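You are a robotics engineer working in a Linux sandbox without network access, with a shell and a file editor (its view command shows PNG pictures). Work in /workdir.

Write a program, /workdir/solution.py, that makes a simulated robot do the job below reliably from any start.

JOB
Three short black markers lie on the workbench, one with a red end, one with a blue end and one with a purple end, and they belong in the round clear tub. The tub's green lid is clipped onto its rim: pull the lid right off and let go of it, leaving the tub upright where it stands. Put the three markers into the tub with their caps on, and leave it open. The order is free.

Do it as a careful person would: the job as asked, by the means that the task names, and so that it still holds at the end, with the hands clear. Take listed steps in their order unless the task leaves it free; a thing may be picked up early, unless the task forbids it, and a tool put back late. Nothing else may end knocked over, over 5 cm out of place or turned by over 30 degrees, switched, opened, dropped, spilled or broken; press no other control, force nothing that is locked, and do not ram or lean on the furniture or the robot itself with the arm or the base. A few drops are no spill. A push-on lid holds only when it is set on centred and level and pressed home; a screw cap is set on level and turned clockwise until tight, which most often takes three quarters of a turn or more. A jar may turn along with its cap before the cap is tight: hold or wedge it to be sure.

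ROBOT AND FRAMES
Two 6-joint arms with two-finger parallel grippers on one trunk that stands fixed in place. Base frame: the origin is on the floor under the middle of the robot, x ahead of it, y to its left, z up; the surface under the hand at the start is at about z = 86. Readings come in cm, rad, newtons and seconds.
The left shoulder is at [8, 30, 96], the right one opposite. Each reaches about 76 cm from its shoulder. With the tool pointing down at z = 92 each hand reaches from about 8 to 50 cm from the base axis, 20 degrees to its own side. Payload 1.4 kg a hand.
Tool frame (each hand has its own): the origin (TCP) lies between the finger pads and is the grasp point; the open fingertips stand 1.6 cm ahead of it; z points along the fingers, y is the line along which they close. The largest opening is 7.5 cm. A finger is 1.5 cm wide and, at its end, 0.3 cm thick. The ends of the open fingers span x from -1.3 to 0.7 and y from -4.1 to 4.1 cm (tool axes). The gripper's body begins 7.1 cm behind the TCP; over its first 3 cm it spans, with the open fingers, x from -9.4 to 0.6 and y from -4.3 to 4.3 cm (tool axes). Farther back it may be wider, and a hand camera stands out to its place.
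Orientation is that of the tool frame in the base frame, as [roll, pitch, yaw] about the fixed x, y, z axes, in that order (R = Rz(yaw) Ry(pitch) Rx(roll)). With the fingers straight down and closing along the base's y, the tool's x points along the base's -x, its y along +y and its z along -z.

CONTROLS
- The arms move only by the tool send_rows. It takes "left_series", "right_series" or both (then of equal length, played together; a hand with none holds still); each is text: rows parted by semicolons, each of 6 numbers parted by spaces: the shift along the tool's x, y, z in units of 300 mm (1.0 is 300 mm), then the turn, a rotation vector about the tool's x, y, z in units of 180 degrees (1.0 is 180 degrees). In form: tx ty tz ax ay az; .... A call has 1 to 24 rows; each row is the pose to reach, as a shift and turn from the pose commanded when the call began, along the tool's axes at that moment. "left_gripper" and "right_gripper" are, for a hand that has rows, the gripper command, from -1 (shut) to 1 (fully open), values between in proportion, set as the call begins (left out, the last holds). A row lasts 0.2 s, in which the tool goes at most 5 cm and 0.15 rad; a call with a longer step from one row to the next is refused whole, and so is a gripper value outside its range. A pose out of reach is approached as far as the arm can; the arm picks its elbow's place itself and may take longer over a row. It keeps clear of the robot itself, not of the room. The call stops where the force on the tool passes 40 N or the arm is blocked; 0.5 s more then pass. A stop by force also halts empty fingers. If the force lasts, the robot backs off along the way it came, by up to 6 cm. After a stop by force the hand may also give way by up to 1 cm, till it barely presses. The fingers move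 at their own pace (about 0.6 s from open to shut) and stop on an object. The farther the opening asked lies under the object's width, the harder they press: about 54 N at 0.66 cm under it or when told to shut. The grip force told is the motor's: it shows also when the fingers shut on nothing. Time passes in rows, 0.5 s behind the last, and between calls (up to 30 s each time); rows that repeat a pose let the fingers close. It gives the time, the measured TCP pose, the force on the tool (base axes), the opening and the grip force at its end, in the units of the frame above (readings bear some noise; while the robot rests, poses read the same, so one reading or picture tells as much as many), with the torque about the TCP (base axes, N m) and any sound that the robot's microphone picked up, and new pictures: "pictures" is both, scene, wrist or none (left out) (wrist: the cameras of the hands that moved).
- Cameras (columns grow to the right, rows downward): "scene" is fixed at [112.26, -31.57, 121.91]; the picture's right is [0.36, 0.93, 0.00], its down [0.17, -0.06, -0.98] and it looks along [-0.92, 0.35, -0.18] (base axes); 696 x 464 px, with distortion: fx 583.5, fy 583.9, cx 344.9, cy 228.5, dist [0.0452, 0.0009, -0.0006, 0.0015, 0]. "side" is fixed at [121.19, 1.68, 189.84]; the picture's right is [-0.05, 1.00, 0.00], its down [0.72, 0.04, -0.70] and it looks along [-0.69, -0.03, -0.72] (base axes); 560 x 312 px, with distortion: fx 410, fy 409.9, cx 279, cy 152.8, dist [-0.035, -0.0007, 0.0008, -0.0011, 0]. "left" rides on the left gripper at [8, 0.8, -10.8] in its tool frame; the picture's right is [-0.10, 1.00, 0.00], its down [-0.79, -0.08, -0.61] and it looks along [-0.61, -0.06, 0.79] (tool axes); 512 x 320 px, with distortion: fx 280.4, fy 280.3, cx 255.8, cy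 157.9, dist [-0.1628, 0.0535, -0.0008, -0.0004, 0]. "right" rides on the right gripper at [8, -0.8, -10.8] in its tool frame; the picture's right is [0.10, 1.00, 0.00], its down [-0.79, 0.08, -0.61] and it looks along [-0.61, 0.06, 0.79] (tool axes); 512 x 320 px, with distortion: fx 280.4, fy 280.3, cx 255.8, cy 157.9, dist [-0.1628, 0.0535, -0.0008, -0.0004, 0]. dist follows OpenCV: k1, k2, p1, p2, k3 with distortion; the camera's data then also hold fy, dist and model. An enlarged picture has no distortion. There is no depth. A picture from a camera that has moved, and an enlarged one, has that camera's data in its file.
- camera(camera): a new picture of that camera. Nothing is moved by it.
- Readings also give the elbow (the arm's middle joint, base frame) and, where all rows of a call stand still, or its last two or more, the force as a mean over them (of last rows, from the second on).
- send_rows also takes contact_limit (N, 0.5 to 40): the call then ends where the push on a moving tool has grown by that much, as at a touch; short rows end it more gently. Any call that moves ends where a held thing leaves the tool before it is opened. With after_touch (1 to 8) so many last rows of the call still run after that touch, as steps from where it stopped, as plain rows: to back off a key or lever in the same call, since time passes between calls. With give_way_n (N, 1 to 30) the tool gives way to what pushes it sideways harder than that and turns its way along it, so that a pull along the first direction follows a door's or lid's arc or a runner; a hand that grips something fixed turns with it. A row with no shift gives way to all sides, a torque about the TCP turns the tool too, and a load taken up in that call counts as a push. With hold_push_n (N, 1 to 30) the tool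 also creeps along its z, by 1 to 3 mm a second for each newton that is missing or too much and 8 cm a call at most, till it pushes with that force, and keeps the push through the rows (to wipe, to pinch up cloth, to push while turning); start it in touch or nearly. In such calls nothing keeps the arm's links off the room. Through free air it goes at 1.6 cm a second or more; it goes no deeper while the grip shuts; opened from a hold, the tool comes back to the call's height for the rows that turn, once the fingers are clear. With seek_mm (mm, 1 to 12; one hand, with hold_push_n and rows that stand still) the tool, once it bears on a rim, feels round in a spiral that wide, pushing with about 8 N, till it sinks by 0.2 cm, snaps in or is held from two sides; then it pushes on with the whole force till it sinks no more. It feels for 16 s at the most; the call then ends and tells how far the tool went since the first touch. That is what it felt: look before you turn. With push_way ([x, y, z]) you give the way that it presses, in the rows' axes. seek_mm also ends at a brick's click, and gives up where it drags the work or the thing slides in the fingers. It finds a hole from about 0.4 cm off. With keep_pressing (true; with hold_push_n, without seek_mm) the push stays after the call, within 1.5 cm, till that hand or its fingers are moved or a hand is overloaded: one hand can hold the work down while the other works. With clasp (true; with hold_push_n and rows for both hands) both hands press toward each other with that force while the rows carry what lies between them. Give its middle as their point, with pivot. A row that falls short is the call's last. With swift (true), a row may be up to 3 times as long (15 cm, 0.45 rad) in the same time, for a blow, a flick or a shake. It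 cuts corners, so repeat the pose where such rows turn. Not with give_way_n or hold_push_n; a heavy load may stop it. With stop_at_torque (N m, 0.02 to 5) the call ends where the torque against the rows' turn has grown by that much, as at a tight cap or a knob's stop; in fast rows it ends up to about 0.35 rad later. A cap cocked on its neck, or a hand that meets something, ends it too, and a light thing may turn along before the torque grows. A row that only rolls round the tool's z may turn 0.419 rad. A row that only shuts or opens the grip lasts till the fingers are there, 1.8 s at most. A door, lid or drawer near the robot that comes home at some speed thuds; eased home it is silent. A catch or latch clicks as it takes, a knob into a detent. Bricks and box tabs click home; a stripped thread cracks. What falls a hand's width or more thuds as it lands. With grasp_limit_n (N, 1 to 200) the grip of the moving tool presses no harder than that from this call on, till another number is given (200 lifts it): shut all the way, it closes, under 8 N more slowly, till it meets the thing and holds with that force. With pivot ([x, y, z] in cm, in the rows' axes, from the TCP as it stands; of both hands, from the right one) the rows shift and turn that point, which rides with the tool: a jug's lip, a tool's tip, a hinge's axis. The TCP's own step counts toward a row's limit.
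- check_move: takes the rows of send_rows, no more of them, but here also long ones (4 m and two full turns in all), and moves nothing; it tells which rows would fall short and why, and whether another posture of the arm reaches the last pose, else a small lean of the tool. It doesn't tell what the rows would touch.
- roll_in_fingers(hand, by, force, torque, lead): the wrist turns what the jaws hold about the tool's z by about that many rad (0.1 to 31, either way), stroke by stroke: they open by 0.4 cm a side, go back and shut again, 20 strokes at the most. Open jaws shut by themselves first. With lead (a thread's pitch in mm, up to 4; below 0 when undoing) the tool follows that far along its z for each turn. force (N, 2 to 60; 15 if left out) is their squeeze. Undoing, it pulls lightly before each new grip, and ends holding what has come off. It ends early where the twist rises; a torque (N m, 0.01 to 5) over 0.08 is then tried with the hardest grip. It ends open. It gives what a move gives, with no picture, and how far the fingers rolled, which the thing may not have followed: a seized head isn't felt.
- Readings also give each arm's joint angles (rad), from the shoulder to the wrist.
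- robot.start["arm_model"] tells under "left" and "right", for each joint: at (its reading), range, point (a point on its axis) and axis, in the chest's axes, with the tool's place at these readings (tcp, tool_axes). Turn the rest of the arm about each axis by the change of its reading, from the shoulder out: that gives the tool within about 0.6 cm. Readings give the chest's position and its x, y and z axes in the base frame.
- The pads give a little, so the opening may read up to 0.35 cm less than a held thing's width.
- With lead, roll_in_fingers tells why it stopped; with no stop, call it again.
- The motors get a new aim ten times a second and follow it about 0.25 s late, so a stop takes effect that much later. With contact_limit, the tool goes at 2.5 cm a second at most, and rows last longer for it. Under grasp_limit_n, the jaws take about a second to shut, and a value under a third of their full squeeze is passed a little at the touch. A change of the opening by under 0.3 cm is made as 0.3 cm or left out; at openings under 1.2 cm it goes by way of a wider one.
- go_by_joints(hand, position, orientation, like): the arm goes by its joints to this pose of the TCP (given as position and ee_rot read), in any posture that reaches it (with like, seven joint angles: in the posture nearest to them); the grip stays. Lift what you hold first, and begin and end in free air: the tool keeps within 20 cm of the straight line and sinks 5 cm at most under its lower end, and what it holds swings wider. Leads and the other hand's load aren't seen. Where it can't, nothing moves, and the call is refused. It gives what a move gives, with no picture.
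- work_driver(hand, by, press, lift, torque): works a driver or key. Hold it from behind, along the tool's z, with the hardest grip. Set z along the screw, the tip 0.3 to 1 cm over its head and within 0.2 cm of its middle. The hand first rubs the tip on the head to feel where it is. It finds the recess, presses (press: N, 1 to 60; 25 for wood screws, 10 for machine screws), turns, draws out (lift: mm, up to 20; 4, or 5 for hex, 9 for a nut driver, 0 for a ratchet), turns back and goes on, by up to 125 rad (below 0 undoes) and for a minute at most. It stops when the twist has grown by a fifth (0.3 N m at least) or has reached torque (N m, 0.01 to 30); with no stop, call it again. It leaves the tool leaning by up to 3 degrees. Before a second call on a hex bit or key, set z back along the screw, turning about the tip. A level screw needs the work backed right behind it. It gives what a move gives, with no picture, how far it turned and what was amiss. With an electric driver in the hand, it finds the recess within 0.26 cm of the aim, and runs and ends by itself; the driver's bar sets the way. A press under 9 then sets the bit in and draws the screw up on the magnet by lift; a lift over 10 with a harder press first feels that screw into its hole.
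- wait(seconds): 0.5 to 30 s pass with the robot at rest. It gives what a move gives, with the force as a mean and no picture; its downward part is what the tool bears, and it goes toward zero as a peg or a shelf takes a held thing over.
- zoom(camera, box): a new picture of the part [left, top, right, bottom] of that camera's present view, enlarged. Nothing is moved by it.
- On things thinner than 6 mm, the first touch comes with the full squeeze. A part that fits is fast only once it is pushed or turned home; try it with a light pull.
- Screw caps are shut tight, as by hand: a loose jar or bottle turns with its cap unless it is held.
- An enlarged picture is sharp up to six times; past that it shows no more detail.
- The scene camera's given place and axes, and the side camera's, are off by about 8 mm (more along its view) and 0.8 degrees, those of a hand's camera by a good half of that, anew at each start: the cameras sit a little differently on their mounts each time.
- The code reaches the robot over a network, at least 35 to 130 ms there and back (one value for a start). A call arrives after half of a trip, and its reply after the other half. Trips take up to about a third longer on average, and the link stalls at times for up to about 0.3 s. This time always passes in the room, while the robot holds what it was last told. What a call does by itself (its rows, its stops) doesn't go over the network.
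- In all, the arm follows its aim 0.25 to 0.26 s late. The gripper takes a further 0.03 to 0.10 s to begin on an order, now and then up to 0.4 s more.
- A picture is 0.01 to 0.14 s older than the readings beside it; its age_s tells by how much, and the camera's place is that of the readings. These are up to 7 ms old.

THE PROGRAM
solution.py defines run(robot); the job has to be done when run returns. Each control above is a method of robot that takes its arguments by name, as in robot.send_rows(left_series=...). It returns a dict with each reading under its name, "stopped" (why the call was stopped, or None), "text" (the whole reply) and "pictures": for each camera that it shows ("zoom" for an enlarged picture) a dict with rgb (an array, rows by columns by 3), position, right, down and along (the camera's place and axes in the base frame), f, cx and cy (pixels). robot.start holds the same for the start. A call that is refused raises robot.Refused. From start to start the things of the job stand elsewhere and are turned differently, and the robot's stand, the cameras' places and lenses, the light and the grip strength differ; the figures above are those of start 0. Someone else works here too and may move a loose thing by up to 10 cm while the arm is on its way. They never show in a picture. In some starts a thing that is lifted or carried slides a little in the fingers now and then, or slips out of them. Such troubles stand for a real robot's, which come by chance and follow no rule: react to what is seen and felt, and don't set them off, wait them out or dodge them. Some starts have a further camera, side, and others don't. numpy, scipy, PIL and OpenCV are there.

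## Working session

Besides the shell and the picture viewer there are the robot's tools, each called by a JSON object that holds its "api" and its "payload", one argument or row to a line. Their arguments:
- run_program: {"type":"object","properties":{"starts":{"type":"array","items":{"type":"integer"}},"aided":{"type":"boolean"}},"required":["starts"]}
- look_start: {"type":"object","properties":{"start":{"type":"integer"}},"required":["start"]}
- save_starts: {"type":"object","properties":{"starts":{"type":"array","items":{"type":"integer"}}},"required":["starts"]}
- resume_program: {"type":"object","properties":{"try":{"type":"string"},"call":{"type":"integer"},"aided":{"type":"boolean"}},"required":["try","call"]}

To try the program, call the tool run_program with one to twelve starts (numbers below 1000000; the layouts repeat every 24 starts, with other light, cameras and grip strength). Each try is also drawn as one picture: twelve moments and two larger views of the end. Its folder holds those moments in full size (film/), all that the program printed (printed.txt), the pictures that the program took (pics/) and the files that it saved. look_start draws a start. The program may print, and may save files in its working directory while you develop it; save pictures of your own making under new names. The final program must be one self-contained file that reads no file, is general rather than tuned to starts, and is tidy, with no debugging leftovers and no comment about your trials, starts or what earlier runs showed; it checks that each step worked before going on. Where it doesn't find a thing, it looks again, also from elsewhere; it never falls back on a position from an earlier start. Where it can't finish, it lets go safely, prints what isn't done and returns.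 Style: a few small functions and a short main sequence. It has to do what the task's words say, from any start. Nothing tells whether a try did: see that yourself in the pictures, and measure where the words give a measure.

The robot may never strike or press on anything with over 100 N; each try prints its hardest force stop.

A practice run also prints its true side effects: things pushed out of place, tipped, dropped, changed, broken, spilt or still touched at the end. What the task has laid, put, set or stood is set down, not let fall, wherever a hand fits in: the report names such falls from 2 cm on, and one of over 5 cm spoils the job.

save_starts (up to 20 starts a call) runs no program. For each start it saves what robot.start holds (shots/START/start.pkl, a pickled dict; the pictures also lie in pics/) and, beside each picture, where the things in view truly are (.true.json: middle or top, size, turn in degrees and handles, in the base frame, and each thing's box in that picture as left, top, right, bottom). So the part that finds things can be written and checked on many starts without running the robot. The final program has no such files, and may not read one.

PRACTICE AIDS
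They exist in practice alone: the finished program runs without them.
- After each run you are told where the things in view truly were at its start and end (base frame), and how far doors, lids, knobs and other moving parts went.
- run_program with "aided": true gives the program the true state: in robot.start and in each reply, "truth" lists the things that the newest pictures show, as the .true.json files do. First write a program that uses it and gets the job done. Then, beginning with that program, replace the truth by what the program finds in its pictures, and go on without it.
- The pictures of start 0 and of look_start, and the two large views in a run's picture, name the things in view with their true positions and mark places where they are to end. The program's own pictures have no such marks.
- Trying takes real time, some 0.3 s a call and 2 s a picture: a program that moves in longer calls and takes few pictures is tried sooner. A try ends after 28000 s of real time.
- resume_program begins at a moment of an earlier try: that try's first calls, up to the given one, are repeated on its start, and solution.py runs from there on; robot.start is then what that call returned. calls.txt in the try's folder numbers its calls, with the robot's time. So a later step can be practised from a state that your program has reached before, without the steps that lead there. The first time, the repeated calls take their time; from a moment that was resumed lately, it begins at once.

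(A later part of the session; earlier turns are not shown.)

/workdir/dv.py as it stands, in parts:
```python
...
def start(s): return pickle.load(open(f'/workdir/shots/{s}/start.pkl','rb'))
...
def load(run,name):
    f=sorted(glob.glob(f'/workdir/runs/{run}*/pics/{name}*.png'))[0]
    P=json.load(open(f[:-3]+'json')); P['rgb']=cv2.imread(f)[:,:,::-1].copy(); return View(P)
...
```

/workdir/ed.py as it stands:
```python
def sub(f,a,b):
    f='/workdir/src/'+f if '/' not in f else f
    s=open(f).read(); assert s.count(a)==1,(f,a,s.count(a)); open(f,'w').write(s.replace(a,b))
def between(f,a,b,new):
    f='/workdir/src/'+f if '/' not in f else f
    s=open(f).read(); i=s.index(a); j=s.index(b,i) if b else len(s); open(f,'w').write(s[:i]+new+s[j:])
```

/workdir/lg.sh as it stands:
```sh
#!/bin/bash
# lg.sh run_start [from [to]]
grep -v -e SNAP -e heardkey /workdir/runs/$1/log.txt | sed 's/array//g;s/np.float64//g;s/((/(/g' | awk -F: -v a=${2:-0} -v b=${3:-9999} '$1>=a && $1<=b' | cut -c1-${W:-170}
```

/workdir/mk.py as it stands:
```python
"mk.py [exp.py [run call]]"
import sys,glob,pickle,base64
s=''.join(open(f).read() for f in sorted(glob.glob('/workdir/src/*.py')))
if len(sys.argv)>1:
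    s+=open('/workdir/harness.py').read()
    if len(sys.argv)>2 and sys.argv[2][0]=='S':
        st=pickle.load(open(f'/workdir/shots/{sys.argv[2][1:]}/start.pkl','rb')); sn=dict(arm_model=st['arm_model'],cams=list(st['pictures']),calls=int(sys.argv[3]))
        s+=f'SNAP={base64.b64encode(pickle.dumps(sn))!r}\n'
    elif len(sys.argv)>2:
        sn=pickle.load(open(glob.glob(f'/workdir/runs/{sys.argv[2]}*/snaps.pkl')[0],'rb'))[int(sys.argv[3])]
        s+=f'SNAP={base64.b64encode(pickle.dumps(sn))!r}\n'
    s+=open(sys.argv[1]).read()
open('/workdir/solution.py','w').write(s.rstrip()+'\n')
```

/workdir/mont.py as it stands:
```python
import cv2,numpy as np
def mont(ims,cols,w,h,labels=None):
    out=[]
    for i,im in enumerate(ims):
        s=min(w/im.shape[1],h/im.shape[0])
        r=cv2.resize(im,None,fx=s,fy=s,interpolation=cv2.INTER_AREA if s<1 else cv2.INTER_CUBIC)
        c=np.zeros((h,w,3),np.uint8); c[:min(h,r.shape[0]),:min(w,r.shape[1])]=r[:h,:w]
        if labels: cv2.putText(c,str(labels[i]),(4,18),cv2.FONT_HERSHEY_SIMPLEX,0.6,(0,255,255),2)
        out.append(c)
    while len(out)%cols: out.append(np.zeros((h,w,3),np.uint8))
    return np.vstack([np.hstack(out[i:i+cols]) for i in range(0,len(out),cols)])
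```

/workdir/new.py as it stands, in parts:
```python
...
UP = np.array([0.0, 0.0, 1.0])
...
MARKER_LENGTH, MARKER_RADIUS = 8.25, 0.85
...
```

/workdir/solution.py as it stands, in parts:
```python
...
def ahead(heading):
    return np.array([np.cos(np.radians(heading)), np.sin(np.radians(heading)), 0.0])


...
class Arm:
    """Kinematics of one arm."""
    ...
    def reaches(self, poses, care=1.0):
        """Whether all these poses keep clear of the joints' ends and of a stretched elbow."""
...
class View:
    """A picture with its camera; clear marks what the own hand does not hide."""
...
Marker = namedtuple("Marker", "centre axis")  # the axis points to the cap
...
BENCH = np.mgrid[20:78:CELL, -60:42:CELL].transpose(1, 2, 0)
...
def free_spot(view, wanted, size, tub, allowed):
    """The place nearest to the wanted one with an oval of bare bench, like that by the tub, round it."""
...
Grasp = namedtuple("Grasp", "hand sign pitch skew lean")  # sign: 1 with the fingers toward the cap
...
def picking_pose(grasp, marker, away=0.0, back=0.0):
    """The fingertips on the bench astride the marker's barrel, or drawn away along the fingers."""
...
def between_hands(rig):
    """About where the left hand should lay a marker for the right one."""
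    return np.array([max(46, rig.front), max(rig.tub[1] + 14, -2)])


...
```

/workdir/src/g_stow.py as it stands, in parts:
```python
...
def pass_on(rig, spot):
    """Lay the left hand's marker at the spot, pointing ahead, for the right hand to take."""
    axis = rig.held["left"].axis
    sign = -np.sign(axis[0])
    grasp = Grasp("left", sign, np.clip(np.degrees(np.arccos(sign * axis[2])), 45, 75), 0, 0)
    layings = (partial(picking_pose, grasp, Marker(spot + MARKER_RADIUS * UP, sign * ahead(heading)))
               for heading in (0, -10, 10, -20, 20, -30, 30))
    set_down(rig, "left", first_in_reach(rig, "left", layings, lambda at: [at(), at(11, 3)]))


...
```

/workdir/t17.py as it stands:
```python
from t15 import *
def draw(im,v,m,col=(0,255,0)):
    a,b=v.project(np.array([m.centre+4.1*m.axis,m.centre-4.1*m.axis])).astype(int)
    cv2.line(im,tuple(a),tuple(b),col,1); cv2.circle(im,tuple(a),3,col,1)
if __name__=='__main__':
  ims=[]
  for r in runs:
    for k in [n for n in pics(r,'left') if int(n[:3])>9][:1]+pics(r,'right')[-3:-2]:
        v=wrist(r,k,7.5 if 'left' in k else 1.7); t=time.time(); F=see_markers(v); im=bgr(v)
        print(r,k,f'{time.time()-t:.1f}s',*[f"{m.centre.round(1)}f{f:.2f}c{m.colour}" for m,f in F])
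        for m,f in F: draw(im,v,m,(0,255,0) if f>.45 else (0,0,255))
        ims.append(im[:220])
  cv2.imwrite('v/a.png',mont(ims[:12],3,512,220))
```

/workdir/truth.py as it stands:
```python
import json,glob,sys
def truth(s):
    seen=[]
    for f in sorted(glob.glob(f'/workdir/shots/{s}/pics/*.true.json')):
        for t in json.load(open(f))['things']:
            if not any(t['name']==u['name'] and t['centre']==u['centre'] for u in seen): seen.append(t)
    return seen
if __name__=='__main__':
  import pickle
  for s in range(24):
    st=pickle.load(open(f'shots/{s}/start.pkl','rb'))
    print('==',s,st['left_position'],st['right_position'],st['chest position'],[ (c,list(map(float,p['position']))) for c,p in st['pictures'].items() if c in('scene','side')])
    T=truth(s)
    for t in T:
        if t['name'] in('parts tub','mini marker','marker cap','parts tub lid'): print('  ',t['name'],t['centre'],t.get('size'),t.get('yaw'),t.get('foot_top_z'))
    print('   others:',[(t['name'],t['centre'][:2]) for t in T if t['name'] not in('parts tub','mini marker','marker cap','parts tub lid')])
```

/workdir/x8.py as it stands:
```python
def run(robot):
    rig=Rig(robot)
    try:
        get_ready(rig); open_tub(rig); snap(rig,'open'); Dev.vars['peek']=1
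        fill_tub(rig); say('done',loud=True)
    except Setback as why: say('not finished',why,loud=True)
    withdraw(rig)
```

```bash
cd /workdir && cat pm.py; cat > t56.py <<'EOF'
from pm import *
import json,pickle,glob
import solution as S
r='runs/053_start52467'
st=pickle.load(open(sorted(glob.glob('shots/*/start.pkl'))[0],'rb'))
chest=np.array(st['chest position']); arms={h:S.Arm(st['arm_model'][h],chest) for h in S.HANDS}
class R: pass
rig=R(); rig.arms=arms; rig.tub=np.array([60.4,-10.3,96.9])
ims=[]
for front in (50,51,52,53,54):
  rig.front=front
  for n in ('147','228','265','303','333'):
    pic=load(r,n+'_right')
    v=S.View(pic)
    farther = np.max([np.linalg.norm(S.BENCH - arm.points[0][:2], axis=2) for arm in rig.arms.values()], 0)
    allowed = (farther < 58) & (S.BENCH[..., 0] > min(rig.front, 54) - 1)
    sp=S.free_spot(v,S.between_hands(rig),(6.5,4),rig.tub,allowed)
    print(front,n,sp,np.round(v.eye,1))
print(arms['left'].points[0],arms['right'].points[0])
for pitch in range(45,76,5):
    print('pitch',pitch)
    for y in range(-4,16,2):
        row=''
        for x in range(44,62,1):
            spot=np.array([x,y,86.])
            g=S.Grasp('left',-1,pitch,0,0)
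            ok=0
            for care in (1,.6):
                if any(arms['left'].reaches([S.picking_pose(g,S.Marker(spot+.85*S.UP,-S.ahead(h)),*a) for a in ((0,0),(11,3))],care) for h in (0,-10,10,-20,20,-30,30)): ok=2 if care==1 else 1; break
            row+='.o#'[ok]
        print(f'{y:3d}',row)
EOF
python t56.py
```

```text
from t17 import *
from functools import lru_cache
@lru_cache(99)
def picmap(run):
    cs=[int(l.split()[0]) for l in open(f'runs/{run}/calls.txt') if l.split()[-1] in('camera','zoom')]
    ps=[n for n in pics(run,'') if not n.startswith('000')]
    return dict(zip(cs,ps))
def look(run,c):
    op,mount=pickle.load(open(f'runs/{run}/looks.pkl','rb'))[c]; v=wrist(run,picmap(run)[c],op)
    w=load(run,picmap(run)[c]); w.ride_on(v.tool,mount,op); w.tool=v.tool; return w
def looks(run): return sorted(pickle.load(open(f'runs/{run}/looks.pkl','rb')))Traceback (most recent call last):
  File "/workdir/t56.py", line 13, in <module>
    pic=load(r,n+'_right')
  File "/workdir/dv.py", line 12, in load
    f=sorted(glob.glob(f'/workdir/runs/{run}*/pics/{name}*.png'))[0]
      ~~~~~~~~~~~~~~~~~~~~~~~~~~~~~~~~~~~~~~~~~~~~~~~~~~~~~~~~~~~^^^
IndexError: list index out of range
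```

```bash
cd /workdir && cat dv.py | head -30; sed -i "s#r='runs/053_start52467'#r='053_start52467'#; s#v=S.View(pic)#v=pic#" t56.py && python t56.py
```

```text
import glob,json,pickle,time
for f in sorted(glob.glob('/workdir/src/[a-y]_*.py')): exec(compile(open(f).read(),f,'exec'))
from mont import mont
from truth import truth
np.set_printoptions(precision=2,suppress=True,linewidth=200)
def start(s): return pickle.load(open(f'/workdir/shots/{s}/start.pkl','rb'))
def pose_of(st,h): return np.array(st[h+'_position']),Rotation.from_euler('xyz',st[h+'_ee_rot']).as_matrix()
def bgr(v,k=1): return cv2.resize(np.clip(v.rgb[:,:,::-1],0,255).astype(np.uint8),None,fx=k,fy=k,interpolation=cv2.INTER_CUBIC)
def dots(im,v,X,k=1,col=(0,0,255),r=1):
    for u in v.project(np.array(X).reshape(-1,3)): cv2.circle(im,(int((u[0]+.5)*k),int((u[1]+.5)*k)),r,col,-1)
def load(run,name):
    f=sorted(glob.glob(f'/workdir/runs/{run}*/pics/{name}*.png'))[0]
    P=json.load(open(f[:-3]+'json')); P['rgb']=cv2.imread(f)[:,:,::-1].copy(); return View(P)
def scatter(sets,xr,yr,title,W=230,H=190):
    im=np.full((H,W,3),255,np.uint8); px=lambda x,y:(int((np.clip(x,-xr,xr)/xr*.48+.5)*W),int((.5-np.clip(y,-yr,yr)/yr*.48)*H))
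    for v in np.arange(-yr,yr+1,10): cv2.line(im,px(-xr,v),px(xr,v),(220,220,220) if v else (120,120,120))
    cv2.line(im,px(0,-yr),px(0,yr),(120,120,120))
    for (X,Y),c in zip(sets,((255,0,0),(0,0,255),(0,150,0))):
        for x,y in zip(X,Y): cv2.circle(im,px(x,y),2,c,-1)
    cv2.putText(im,title,(3,12),0,.45,(0,0,0)); return im
50 147 [49.5  8.  86. ] [ 19.2 -10.7 112.1]
50 228 [49.25  7.75 86.  ] [ 19.3 -11.1 112.3]
50 265 [49.25  8.5  86.  ] [ 19.1 -11.2 112.1]
50 303 [49.25  8.5  86.  ] [ 19.4 -10.8 112. ]
50 333 [49.25  8.25 86.  ] [ 19.3 -11.  112.1]
51 147 [54.5   1.75 86.  ] [ 19.2 -10.7 112.1]
51 228 [50.25  7.25 86.  ] [ 19.3 -11.1 112.3]
51 265 [50.25  7.25 86.  ] [ 19.1 -11.2 112.1]
51 303 [50.25  7.25 86.  ] [ 19.4 -10.8 112. ]
51 333 [50.25  7.25 86.  ] [ 19.3 -11.  112.1]
52 147 [55.    0.25 86.  ] [ 19.2 -10.7 112.1]
52 228 [51.25  6.25 86.  ] [ 19.3 -11.1 112.3]
52 265 [51.25  6.25 86.  ] [ 19.1 -11.2 112.1]
52 303 [51.25  6.25 86.  ] [ 19.4 -10.8 112. ]
52 333 [51.25  6.25 86.  ] [ 19.3 -11.  112.1]
53 147 [53.    3.75 86.  ] [ 19.2 -10.7 112.1]
53 228 [52.25  4.75 86.  ] [ 19.3 -11.1 112.3]
53 265 [55.25  0.25 86.  ] [ 19.1 -11.2 112.1]
53 303 [52.25  4.75 86.  ] [ 19.4 -10.8 112. ]
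53 333 [52.25  4.75 86.  ] [ 19.3 -11.  112.1]
54 147 [55.    0.25 86.  ] [ 19.2 -10.7 112.1]
54 228 [53.25  3.5  86.  ] [ 19.3 -11.1 112.3]
54 265 [55.25  0.25 86.  ] [ 19.1 -11.2 112.1]
54 303 [53.25  3.5  86.  ] [ 19.4 -10.8 112. ]
54 333 [55.  1. 86.] [ 19.3 -11.  112.1]
[ 5.98 30.   91.91] [  5.98 -30.    91.91]
pitch 45
 -4 #################o
 -2 ##################
  0 ##################
  2 ##################
  4 ##################
  6 ##################
  8 ##################
 10 ##################
 12 ##################
 14 ##################
pitch 50
 -4 ##############oo..
 -2 ################o.
  0 #################o
  2 ##################
  4 ##################
  6 ##################
  8 ##################
 10 ##################
 12 ##################
 14 ##################
pitch 55
 -4 ############o.....
 -2 #############oo...
  0 ##############oo..
  2 ###############oo.
  4 ################oo
  6 #################o
  8 ##################
 10 ##################
 12 ##################
 14 ##################
pitch 60
 -4 #########o........
 -2 ##########oo......
  0 ###########oo.....
  2 #############o....
  4 ##############o...
  6 ###############o..
  8 ################o.
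 10 ################oo
 12 #################o
 14 ##################
pitch 65
 -4 ######oo..........
 -2 #######oo.........
  0 #########o........
  2 ##########oo......
  4 ###########oo.....
  6 ############oo....
  8 #############o....
 10 ##############o...
 12 ###############o..
 14 ###############oo.
pitch 70
 -4 ###oo.............
 -2 ####oo............
  0 ######o...........
  2 #######oo.........
  4 ########oo........
  6 #########oo.......
  8 ##########oo......
 10 ###########oo.....
 12 ############oo....
 14 #############o....
pitch 75
 -4 oo................
 -2 #oo...............
  0 ###oo.............
  2 ####oo............
  4 ######o...........
  6 #######o..........
  8 ########o.........
 10 #########o........
 12 ##########o.......
 14 ##########oo......
```

```bash
cd /workdir && python - <<'EOF'
from ed import sub
sub('g_stow.py', '''    grasp = Grasp("left", sign, np.clip(np.degrees(np.arccos(sign * axis[2])), 45, 75), 0, 0)
    layings = (partial(picking_pose, grasp, Marker(spot + MARKER_RADIUS * UP, sign * ahead(heading)))
               for heading in (0, -10, 10, -20, 20, -30, 30))
''', '''    level = np.clip(np.degrees(np.arccos(sign * axis[2])), 45, 75)
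    grasps = [Grasp("left", sign, level - flatter, 0, 0) for flatter in (0, 4, 8, 12)]
    layings = (partial(picking_pose, grasp, Marker(spot + MARKER_RADIUS * UP, sign * ahead(heading)))
               for grasp in grasps for heading in (0, -10, 10, -20, 20, -30, 30))
''')
EOF
cat > x15.py <<'EOF'
def relay_spot(rig): return np.array([55.4, 0.25, 86.])
EOF
cat x8.py >> x15.py; python mk.py x15.py; sed -n 1,80p harness.py
```

```text
# ================= dev harness
import pickle,base64,time
np.set_printoptions(precision=1,suppress=True,linewidth=250)
class Dev: calls=0; truth=[]; snaps={}; quiet=False; lines=[]; vars={}
_call=Rig.call
def _dcall(self,name,**k):
    r=_call(self,name,**k); Dev.calls+=1
    for t in r.get('truth') or []:
        if t['name'] in('parts tub','parts tub lid'): Dev.vars[t['name']]=t
    if r.get('heard'): say('  heardkey',repr(r['heard']))
    if r.get('truth'): Dev.truth=r['truth']
    if r.get('stopped'): say('  STOP',r['stopped'][:70])
    for l in r['text'].split('\n'):
        if 'out of reach' in l: say('  OOR',l[:5],l[54:170])
    return r
Rig.call=_dcall
def say(*a,loud=False):
    s=f'{Dev.calls}: '+' '.join(str(x) for x in a)
    for _ in range(3): s=s.replace('. ',' ').replace('.]',']').replace('  ',' ').replace('[ ','[').replace(',','')
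    open('log.txt','a').write(s+'\n')
    if loud: print(s)
def angs(R,h):
    z=R[:,2]; return np.array([np.degrees(np.arctan2(z[1],z[0])),-np.degrees(np.arcsin(z[2])),np.degrees(np.arcsin(R[2,0] if abs(R[2,1])>.7 else R[2,1]))]).round()
def log(rig,tag,hands=HANDS,loud=False):
    o=tag
    for h in hands:
        p,R=rig.pose(h); o+=f"|{h[0]}{p} a{angs(R,h)} f{rig.force(h).round()} o{rig.opening(h):.1f}"
    for n in('parts tub','parts tub lid'):
        t=Dev.vars.get(n)
        if t: o+=f"|{n[-3:]}{t['centre']}t{t['tilt']}"
    say(o,loud=loud)
def snap(rig,tag,**v):
    Dev.snaps[Dev.calls]=dict(rig={k:x for k,x in rig.__dict__.items() if k not in('robot','now','arms')},arms={h:a.__dict__ for h,a in rig.arms.items()},v=v,calls=Dev.calls)
    pickle.dump(Dev.snaps,open('snaps.pkl','wb')); say('SNAP',tag)
_look=Rig.look
def _dlook(self,camera):
    v=_look(self,camera)
    if camera in HANDS: Dev.vars.setdefault('looks',{})[Dev.calls]=(self.opening(camera),self.mount[camera]); pickle.dump(Dev.vars['looks'],open('looks.pkl','wb'))
    return v
Rig.look=_dlook
def restore(robot):
    s=pickle.loads(base64.b64decode(SNAP)); rig=Rig.__new__(Rig); rig.__dict__.update(s['rig']); rig.robot=robot; rig.now=dict(robot.start); rig.arms={}
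    for h,d in s['arms'].items(): rig.arms[h]=Arm.__new__(Arm); rig.arms[h].__dict__.update(d)
    Dev.calls=s['calls']; return rig,s['v']
_see=see_lid
def see_lid(view,guess=None):
    r=_see(view,guess); say('  see',None if r is None else (r[0],np.degrees(r[1][:2]).round()))
    return r
def zoom_at(rig,c,size=14,cam='scene'):
    if cam not in Dev.vars: Dev.vars[cam]=rig.look(cam)
    v=Dev.vars[cam]; u=v.project(c); w=v.f*size/np.linalg.norm(c-v.eye)/2; H,W=v.clear.shape
    rig.call('zoom',camera=cam,box=[int(x) for x in(max(0,u[0]-1.5*w),max(0,u[1]-w),min(W,u[0]+1.5*w),min(H,u[1]+w))])
_reach=Rig.reach
def _dreach(self,hand,goal,*a,**k):
    _reach(self,hand,goal,*a,**k); log(self,f'm{self.miss(hand,goal)[:3]}',[hand])
Rig.reach=_dreach
_go=Rig.go
def _dgo(self,hand,goal,*a,**k):
    _go(self,hand,goal,*a,**k)
    import sys
    if sys._getframe(1).f_code.co_name!='reach': log(self,f'm{self.miss(hand,goal)[:3]}',[hand])
Rig.go=_dgo
def true_of(robot,name): return [np.array(t['centre']) for t in robot.start['truth'] if t['name']==name]
_move=Rig.move
def _dmove(self,steps,*a,**k):
    try: _move(self,steps,*a,**k)
    finally:
        if Dev.vars.get('fine') and (k.get('free') is False or 'hold' in k):
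            o='  .'
            for h in HANDS: o+=f"|{h[0]}{self.pose(h)[0]} f{self.force(h).round()}"+(f" o{self.opening(h):.1f}" if h=='left' else '')
            for n in('parts tub','parts tub lid'):
                t=Dev.vars.get(n); o+=f"|{t['centre'] if n=='parts tub' else ''}t{t['tilt']}"+(f" y{t.get('turned',t.get('turn',t.get('yaw')))}" if n=='parts tub' else '')
            say(o)
            if Dev.vars.get('zoom') and 'hold' in k: zoom_at(self,np.array(Dev.vars['parts tub lid']['centre'])+[0,3,-1],7,Dev.vars['zoom'])
Rig.move=_dmove

def _near(name,p):
    c=[np.array(t['centre']) for t in Dev.truth if t['name']==name]
    return min(c,key=lambda t:np.linalg.norm(t-p)) if c else np.full(3,np.nan)
def _wrap(name,show):
```

{"api": "run_program", "payload": {
  "starts": [52467],
  "aided": true
}}

```text
start 52467: the program ran to its end; ended at 500 s after 269 calls; force stops 0; side effects: none; picture: runs/054_start52467/film.png
truly, at the start (base frame, cm): parts tub middle [59.6, -9.5, 91.5], turned -7.0 degrees; mini marker middle [52.3, 0.0, 86.9], turned -90.0 degrees; mini marker middle [58.3, 6.0, 86.9], turned -90.0 degrees; mini marker middle [52.3, 13.0, 86.9], turned -90.0 degrees; marker cap middle [49.3, 13.0, 86.9], turned -90.0 degrees; marker cap middle [55.3, 6.0, 86.9], turned -90.0 degrees; parts tub lid middle [59.6, -9.5, 96.7], turned -7.0 degrees; thick printed peg middle [70.5, -29.5, 87.5], turned -90.0 degrees; marker cap middle [49.3, 0.0, 86.9], turned -90.0 degrees; printed peg middle [72.0, -24.5, 87.5], turned -90.0 degrees; model kit runner middle [76.0, 21.0, 86.3], turned -84.0 degrees; model wheel middle [74.7, 18.3, 86.3], turned -84.0 degrees; model gear middle [77.5, 24.2, 86.3], turned -84.0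 degrees; index card middle [73.0, -11.5, 86.1], turned -94.0 degrees; printed roller middle [77.8, 41.4, 89.5], turned -90.0 degrees; printed hook middle [80.1, -27.9, 86.4], turned -65.0 degrees
truly, at the end (base frame, cm): parts tub middle [60.8, -10.2, 91.5], turned -4.0 degrees; mini marker middle [59.7, -10.7, 87.2], turned -131.0 degrees; mini marker middle [61.5, -8.9, 87.9], turned 55.0 degrees; mini marker middle [61.6, -10.6, 88.4], turned -163.0 degrees; parts tub lid middle [56.6, -28.2, 86.5], turned -17.0 degrees; marker cap middle [58.9, -9.7, 89.3], turned -163.0 degrees; marker cap middle [58.7, -8.1, 88.5], turned 55.0 degrees; marker cap middle [62.0, -12.7, 87.2], turned -131.0 degrees; thick printed peg middle [70.5, -29.5, 87.5], turned -90.0 degrees; printed peg middle [72.0, -24.5, 87.5], turned -90.0 degrees
truly, parts that move: bent steel tab turns from -20 (shut) to 70 (open) degrees: 40 at the start, 40 to 40 on the way, 40 at the end
268: done
```

```bash
cd /workdir && python mk.py && grep -n -i "setback\|STOP" runs/054_start52467/log.txt | head; ./lg.sh 054_start52467 120 215 | sed 's/|tub\[.*//' | grep '|l\[\|pass\|marker\|held' | cut -c1-170 | head -50
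```

```text
121: m[-0.4 0 0.1]|l[38.4 14 106.9] a[-10 66 -0] f[-3 3 -4] o0.0
122: see_markers [([52.6 14 86.6]) 2 ([52.3 13 86.9])) ([59 7.2 86.5]) 1 ([58.3 6 86.9]))]
123: m[-0.2 0.1 -0.3]|l[51 6.9 102.7] a[1 55 -0] f[-6 4 -3] o0.0
124: m[0.1 -0.2 -0.1]|l[50.8 7.2 94.8] a[1 56 -0] f[4 -2 1] o5.5
125: see_markers [([57.8 6.3 87.4]) 2 ([58.3 6 86.9])) ([52.7 13.2 86.7]) 3 ([52.3 13 86.9]))]
126: m[-0.2 -0.1 -0.1]|l[55.1 6.2 91.4] a[2 56 0] f[-7 3 -1] o3.8
127: see_markers [([57.6 5.9 87.3]) 2 ([58.3 6 86.9]))]
131: m[-0.4 0.1 -0.6]|l[57.3 5.8 90.5] a[2 55 -0] f[-2 1 -2] o3.8
132: m[-0 0.3 -0.2]|l[57.8 5.7 88.8] a[2 56 -0] f[-0 -0 1] o3.8
135: felt3 m[0.3 -0.1 0.1]|l[57.9 6 88 ] a[2 56 0] f[-2 -0 4] o3.8
140: m[-0 -0.1 -0.3]|l[53.1 0.3 92 ] a[-0 56 0] f[6 -4 -1] o1.6
142: m[-0.1 0 0 ]|l[54.8 0.2 89.4] a[-0 56 -0] f[0 -1 2] o1.6
143: m[-0 0 -0.2]|l[55.6 0.2 88.4] a[-0 56 -0] f[-3 2 0] o1.6
145: felt2 m[0.2 0.1 -0.4]|l[55.7 0.1 88.1] a[-0 56 -0] f[5 -6 7] o1.6
148: m[0.3 -1.4 2.8]|l[52.3 1.6 89.8] a[5 59 2] f[-7 7 -3] o3.8
149: m[-0.2 0.1 5 ]|l[52.5 1.5 97.4] a[4 58 2] f[1 0 1] o3.8
150: m[-0.3 -0.1 -0.3]|l[31.3 32.1 103.3] a[1 72 0] f[3 -1 2] o3.8
154: see_markers [([53.4 12.9 87.8]) 1 ([52.3 13 86.9]))]
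156: m[-0.1 -0.2 -0.1]|l[38.1 14.2 107.1] a[-11 66 -0] f[-3 2 -3] o0.0
157: see_markers [([52.6 14 86.6]) 2 ([52.3 13 86.9]))]
158: m[-0.2 -0.1 -0.3]|l[31.2 32.1 103.3] a[-1 72 -0] f[3 -1 2] o0.0
160: see_markers [([53.3 12.4 86.7]) 1 ([52.3 13 86.9])) ([56.3 -0.2 87.3]) -3 ([55.7 0.5 86.8]))]
163: see_markers [([52.6 13.5 87.5]) 2 ([52.3 13 86.9])) ([55.3 0.7 88 ]) -4 ([55.7 0.5 86.8]))]
166: see_markers [([52.3 13.4 87.5]) 2 ([52.3 13 86.9])) ([55.1 0.9 87.9]) -4 ([55.7 0.5 86.8]))]
181: see_held ([0.6 -0 0.7]) 57)
184: see_held ([0.6 -0 0.7]) 57)
196: see_markers [([53.3 12.8 88 ]) 1 ([52.3 13 86.9]))]
198: m[-0.2 0 -0.2]|l[46.7 12.7 102.6] a[1 64 -0] f[-4 2 -2] o0.0
199: m[0.2 -0.1 0.1]|l[46.3 12.8 97.3] a[2 64 0] f[3 -2 2] o5.5
200: see_markers [([52.1 13.3 87 ]) 2 ([52.3 13 86.9]))]
201: m[0.1 -0.2 0.1]|l[49.8 13.3 91.4] a[3 64 0] f[-3 0 -0] o3.9
202: see_markers [([51.9 13 86.9]) 2 ([52.3 13 86.9]))]
206: m[-0.1 -0.1 -0.4]|l[51.8 13.1 90.2] a[3 64 -0] f[-4 2 -1] o3.9
207: m[0.2 -0 0.1]|l[52.2 13 88.2] a[2 64 -0] f[-0 -0 2] o3.9
209: felt2 m[0.2 0.1 -0.1]|l[52.5 12.9 87.8] a[2 64 -0] f[-0 -0 5] o3.9
213: m[-0.1 0.3 -0.3]|l[53.3 -0 92.1] a[-1 55 -1] f[-8 6 -2] o1.6
215: m[0.1 0 0.1]|l[54.6 0.2 89.4] a[0 56 0] f[-6 6 -1] o1.6
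```

```bash
cd /workdir && grep -n "^1[34][0-9]:\|^15[0-2]:\|^21[0-9]:\|^22[0-5]:" runs/054_start52467/log.txt | sed 's/|tub\[.*//' | cut -c1-220; sed -n 138,152p runs/054_start52467/calls.txt
```

```text
101:131: m[-0.4 0.1 -0.6]|l[57.3 5.8 90.5] a[2 55 -0] f[-2 1 -2] o3.8
102:132: m[-0 0.3 -0.2]|l[57.8 5.7 88.8] a[2 56 -0] f[-0 -0 1] o3.8
103:135: felt3 m[0.3 -0.1 0.1]|l[57.9 6 88 ] a[2 56 0] f[-2 -0 4] o3.8
104:136: pregrip 0 [57.9 6 88 ] [-2 -0 4] mk [58.3 6 86.9] tub [60.7 -8.7 91.5] 0
105:137: grip left 1.61 10.8
106:140: m[-0 -0.1 -0.3]|l[53.1 0.3 92 ] a[-0 56 0] f[6 -4 -1] o1.6
107:142: m[-0.1 0 0 ]|l[54.8 0.2 89.4] a[-0 56 -0] f[0 -1 2] o1.6
108:143: m[-0 0 -0.2]|l[55.6 0.2 88.4] a[-0 56 -0] f[-3 2 0] o1.6
109:145: felt2 m[0.2 0.1 -0.4]|l[55.7 0.1 88.1] a[-0 56 -0] f[5 -6 7] o1.6
110:146: pregrip 3.8 [55.7 0.1 88.1] [5 -6 7] mk [55.8 0.5 86.8] tub [60.7 -8.7 91.5] 0
111:147: grip left 3.81 0.0
112:148: m[0.3 -1.4 2.8]|l[52.3 1.6 89.8] a[5 59 2] f[-7 7 -3] o3.8
113:149: OOR left an: row 5 (row 5: the arm can't take that pose from this posture; short by 1.6 cm and 0.0 rad)
114:149: m[-0.2 0.1 5 ]|l[52.5 1.5 97.4] a[4 58 2] f[1 0 1] o3.8
115:150: m[-0.3 -0.1 -0.3]|l[31.3 32.1 103.3] a[1 72 0] f[3 -1 2] o3.8
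116:151: m[-0.4 -0.1 0.1]|r[44.7 -6.1 106.8] a[21 61 0] f[-5 -4 -4] o0.0
117:152: see_tub (array([62.7 -10.3 97.3]) 'true' array([60.8 -10.2 97 ]) 0.34)
165:210: pregrip 0 [52.5 12.9 87.8] [-0 -0 5] mk [52.3 13 86.9] tub [60.8 -10.2 91.5] 0
166:211: grip left 1.61 13.9
167:213: m[-0.1 0.3 -0.3]|l[53.3 -0 92.1] a[-1 55 -1] f[-8 6 -2] o1.6
168:215: m[0.1 0 0.1]|l[54.6 0.2 89.4] a[0 56 0] f[-6 6 -1] o1.6
169:216: m[-0.1 0.2 -0.5]|l[55.6 0.1 88.7] a[-0 56 -0] f[-7 5 -0] o1.6
170:219: felt3 m[0.1 0.2 -0.5]|l[55.9 0 88.1] a[-2 55 -1] f[4 -4 4] o1.6
171:220: pregrip 3.8 [55.9 0 88.1] [4 -4 4] mk [55.8 0.4 86.9] tub [60.8 -10.2 91.5] 0
172:221: grip left 3.78 0.0
173:222: m[-0.1 -1.3 1.8]|l[52.6 1.5 90.8] a[5 57 3] f[6 -4 0] o3.8
174:223: OOR left an: row 4 (row 4: the arm can't take that pose from this posture; short by 0.9 cm and 0.0 rad)
175:223: m[0.1 0 4.7]|l[52.5 1.5 97.7] a[4 57 2] f[5 -4 1] o3.8
176:224: m[-0.3 -0.2 -0.7]|l[31.3 32.2 103.7] a[0 72 0] f[-1 -1 -1] o3.8
177:225: m[-0.6 0.1 0 ]|r[45.8 -7 106.9] a[19 61 0] f[-5 -3 -4] o0.0
138 251.5 s send_rows
139 253.5 s send_rows
140 254.4 s send_rows
141 256.0 s send_rows
142 256.9 s send_rows
143 258.3 s send_rows
144 259.5 s send_rows
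145 260.6 s send_rows
146 260.7 s camera
147 262.4 s send_rows
148 264.8 s send_rows
149 266.4 s send_rows
150 271.5 s send_rows
151 276.1 s send_rows
152 276.2 s camera
```

```bash
cd /workdir && python mk.py && cp solution.py cand_055.py && diff cand_052.py solution.py; awk 'length>110' solution.py; grep -c "Dev\b" solution.py
```

```text
516c516,517
<     best, spread = trials[coarse(trials).argmax()], np.array([0.5, 0.5, 0.3, 0.03, 0.03])
---
>     favour = 0.05 * (np.hypot(*shifts.T) < 2.5)  # the guess wins a near tie
>     best, spread = trials[(coarse(trials) + favour).argmax()], np.array([0.5, 0.5, 0.3, 0.03, 0.03])
1149c1150,1151
<     grasp = Grasp("left", sign, np.clip(np.degrees(np.arccos(sign * axis[2])), 45, 75), 0, 0)
---
>     level = np.clip(np.degrees(np.arccos(sign * axis[2])), 45, 75)
>     grasps = [Grasp("left", sign, level - flatter, 0, 0) for flatter in (0, 4, 8, 12)]
1151c1153
<                for heading in (0, -10, 10, -20, 20, -30, 30))
---
>                for grasp in grasps for heading in (0, -10, 10, -20, 20, -30, 30))
1171c1173
<         if fit > 0.4:
---
>         if fit > 0.4 or fit > 0.3 and np.linalg.norm((seen - rig.tub)[:2]) < 2.5:
0
```

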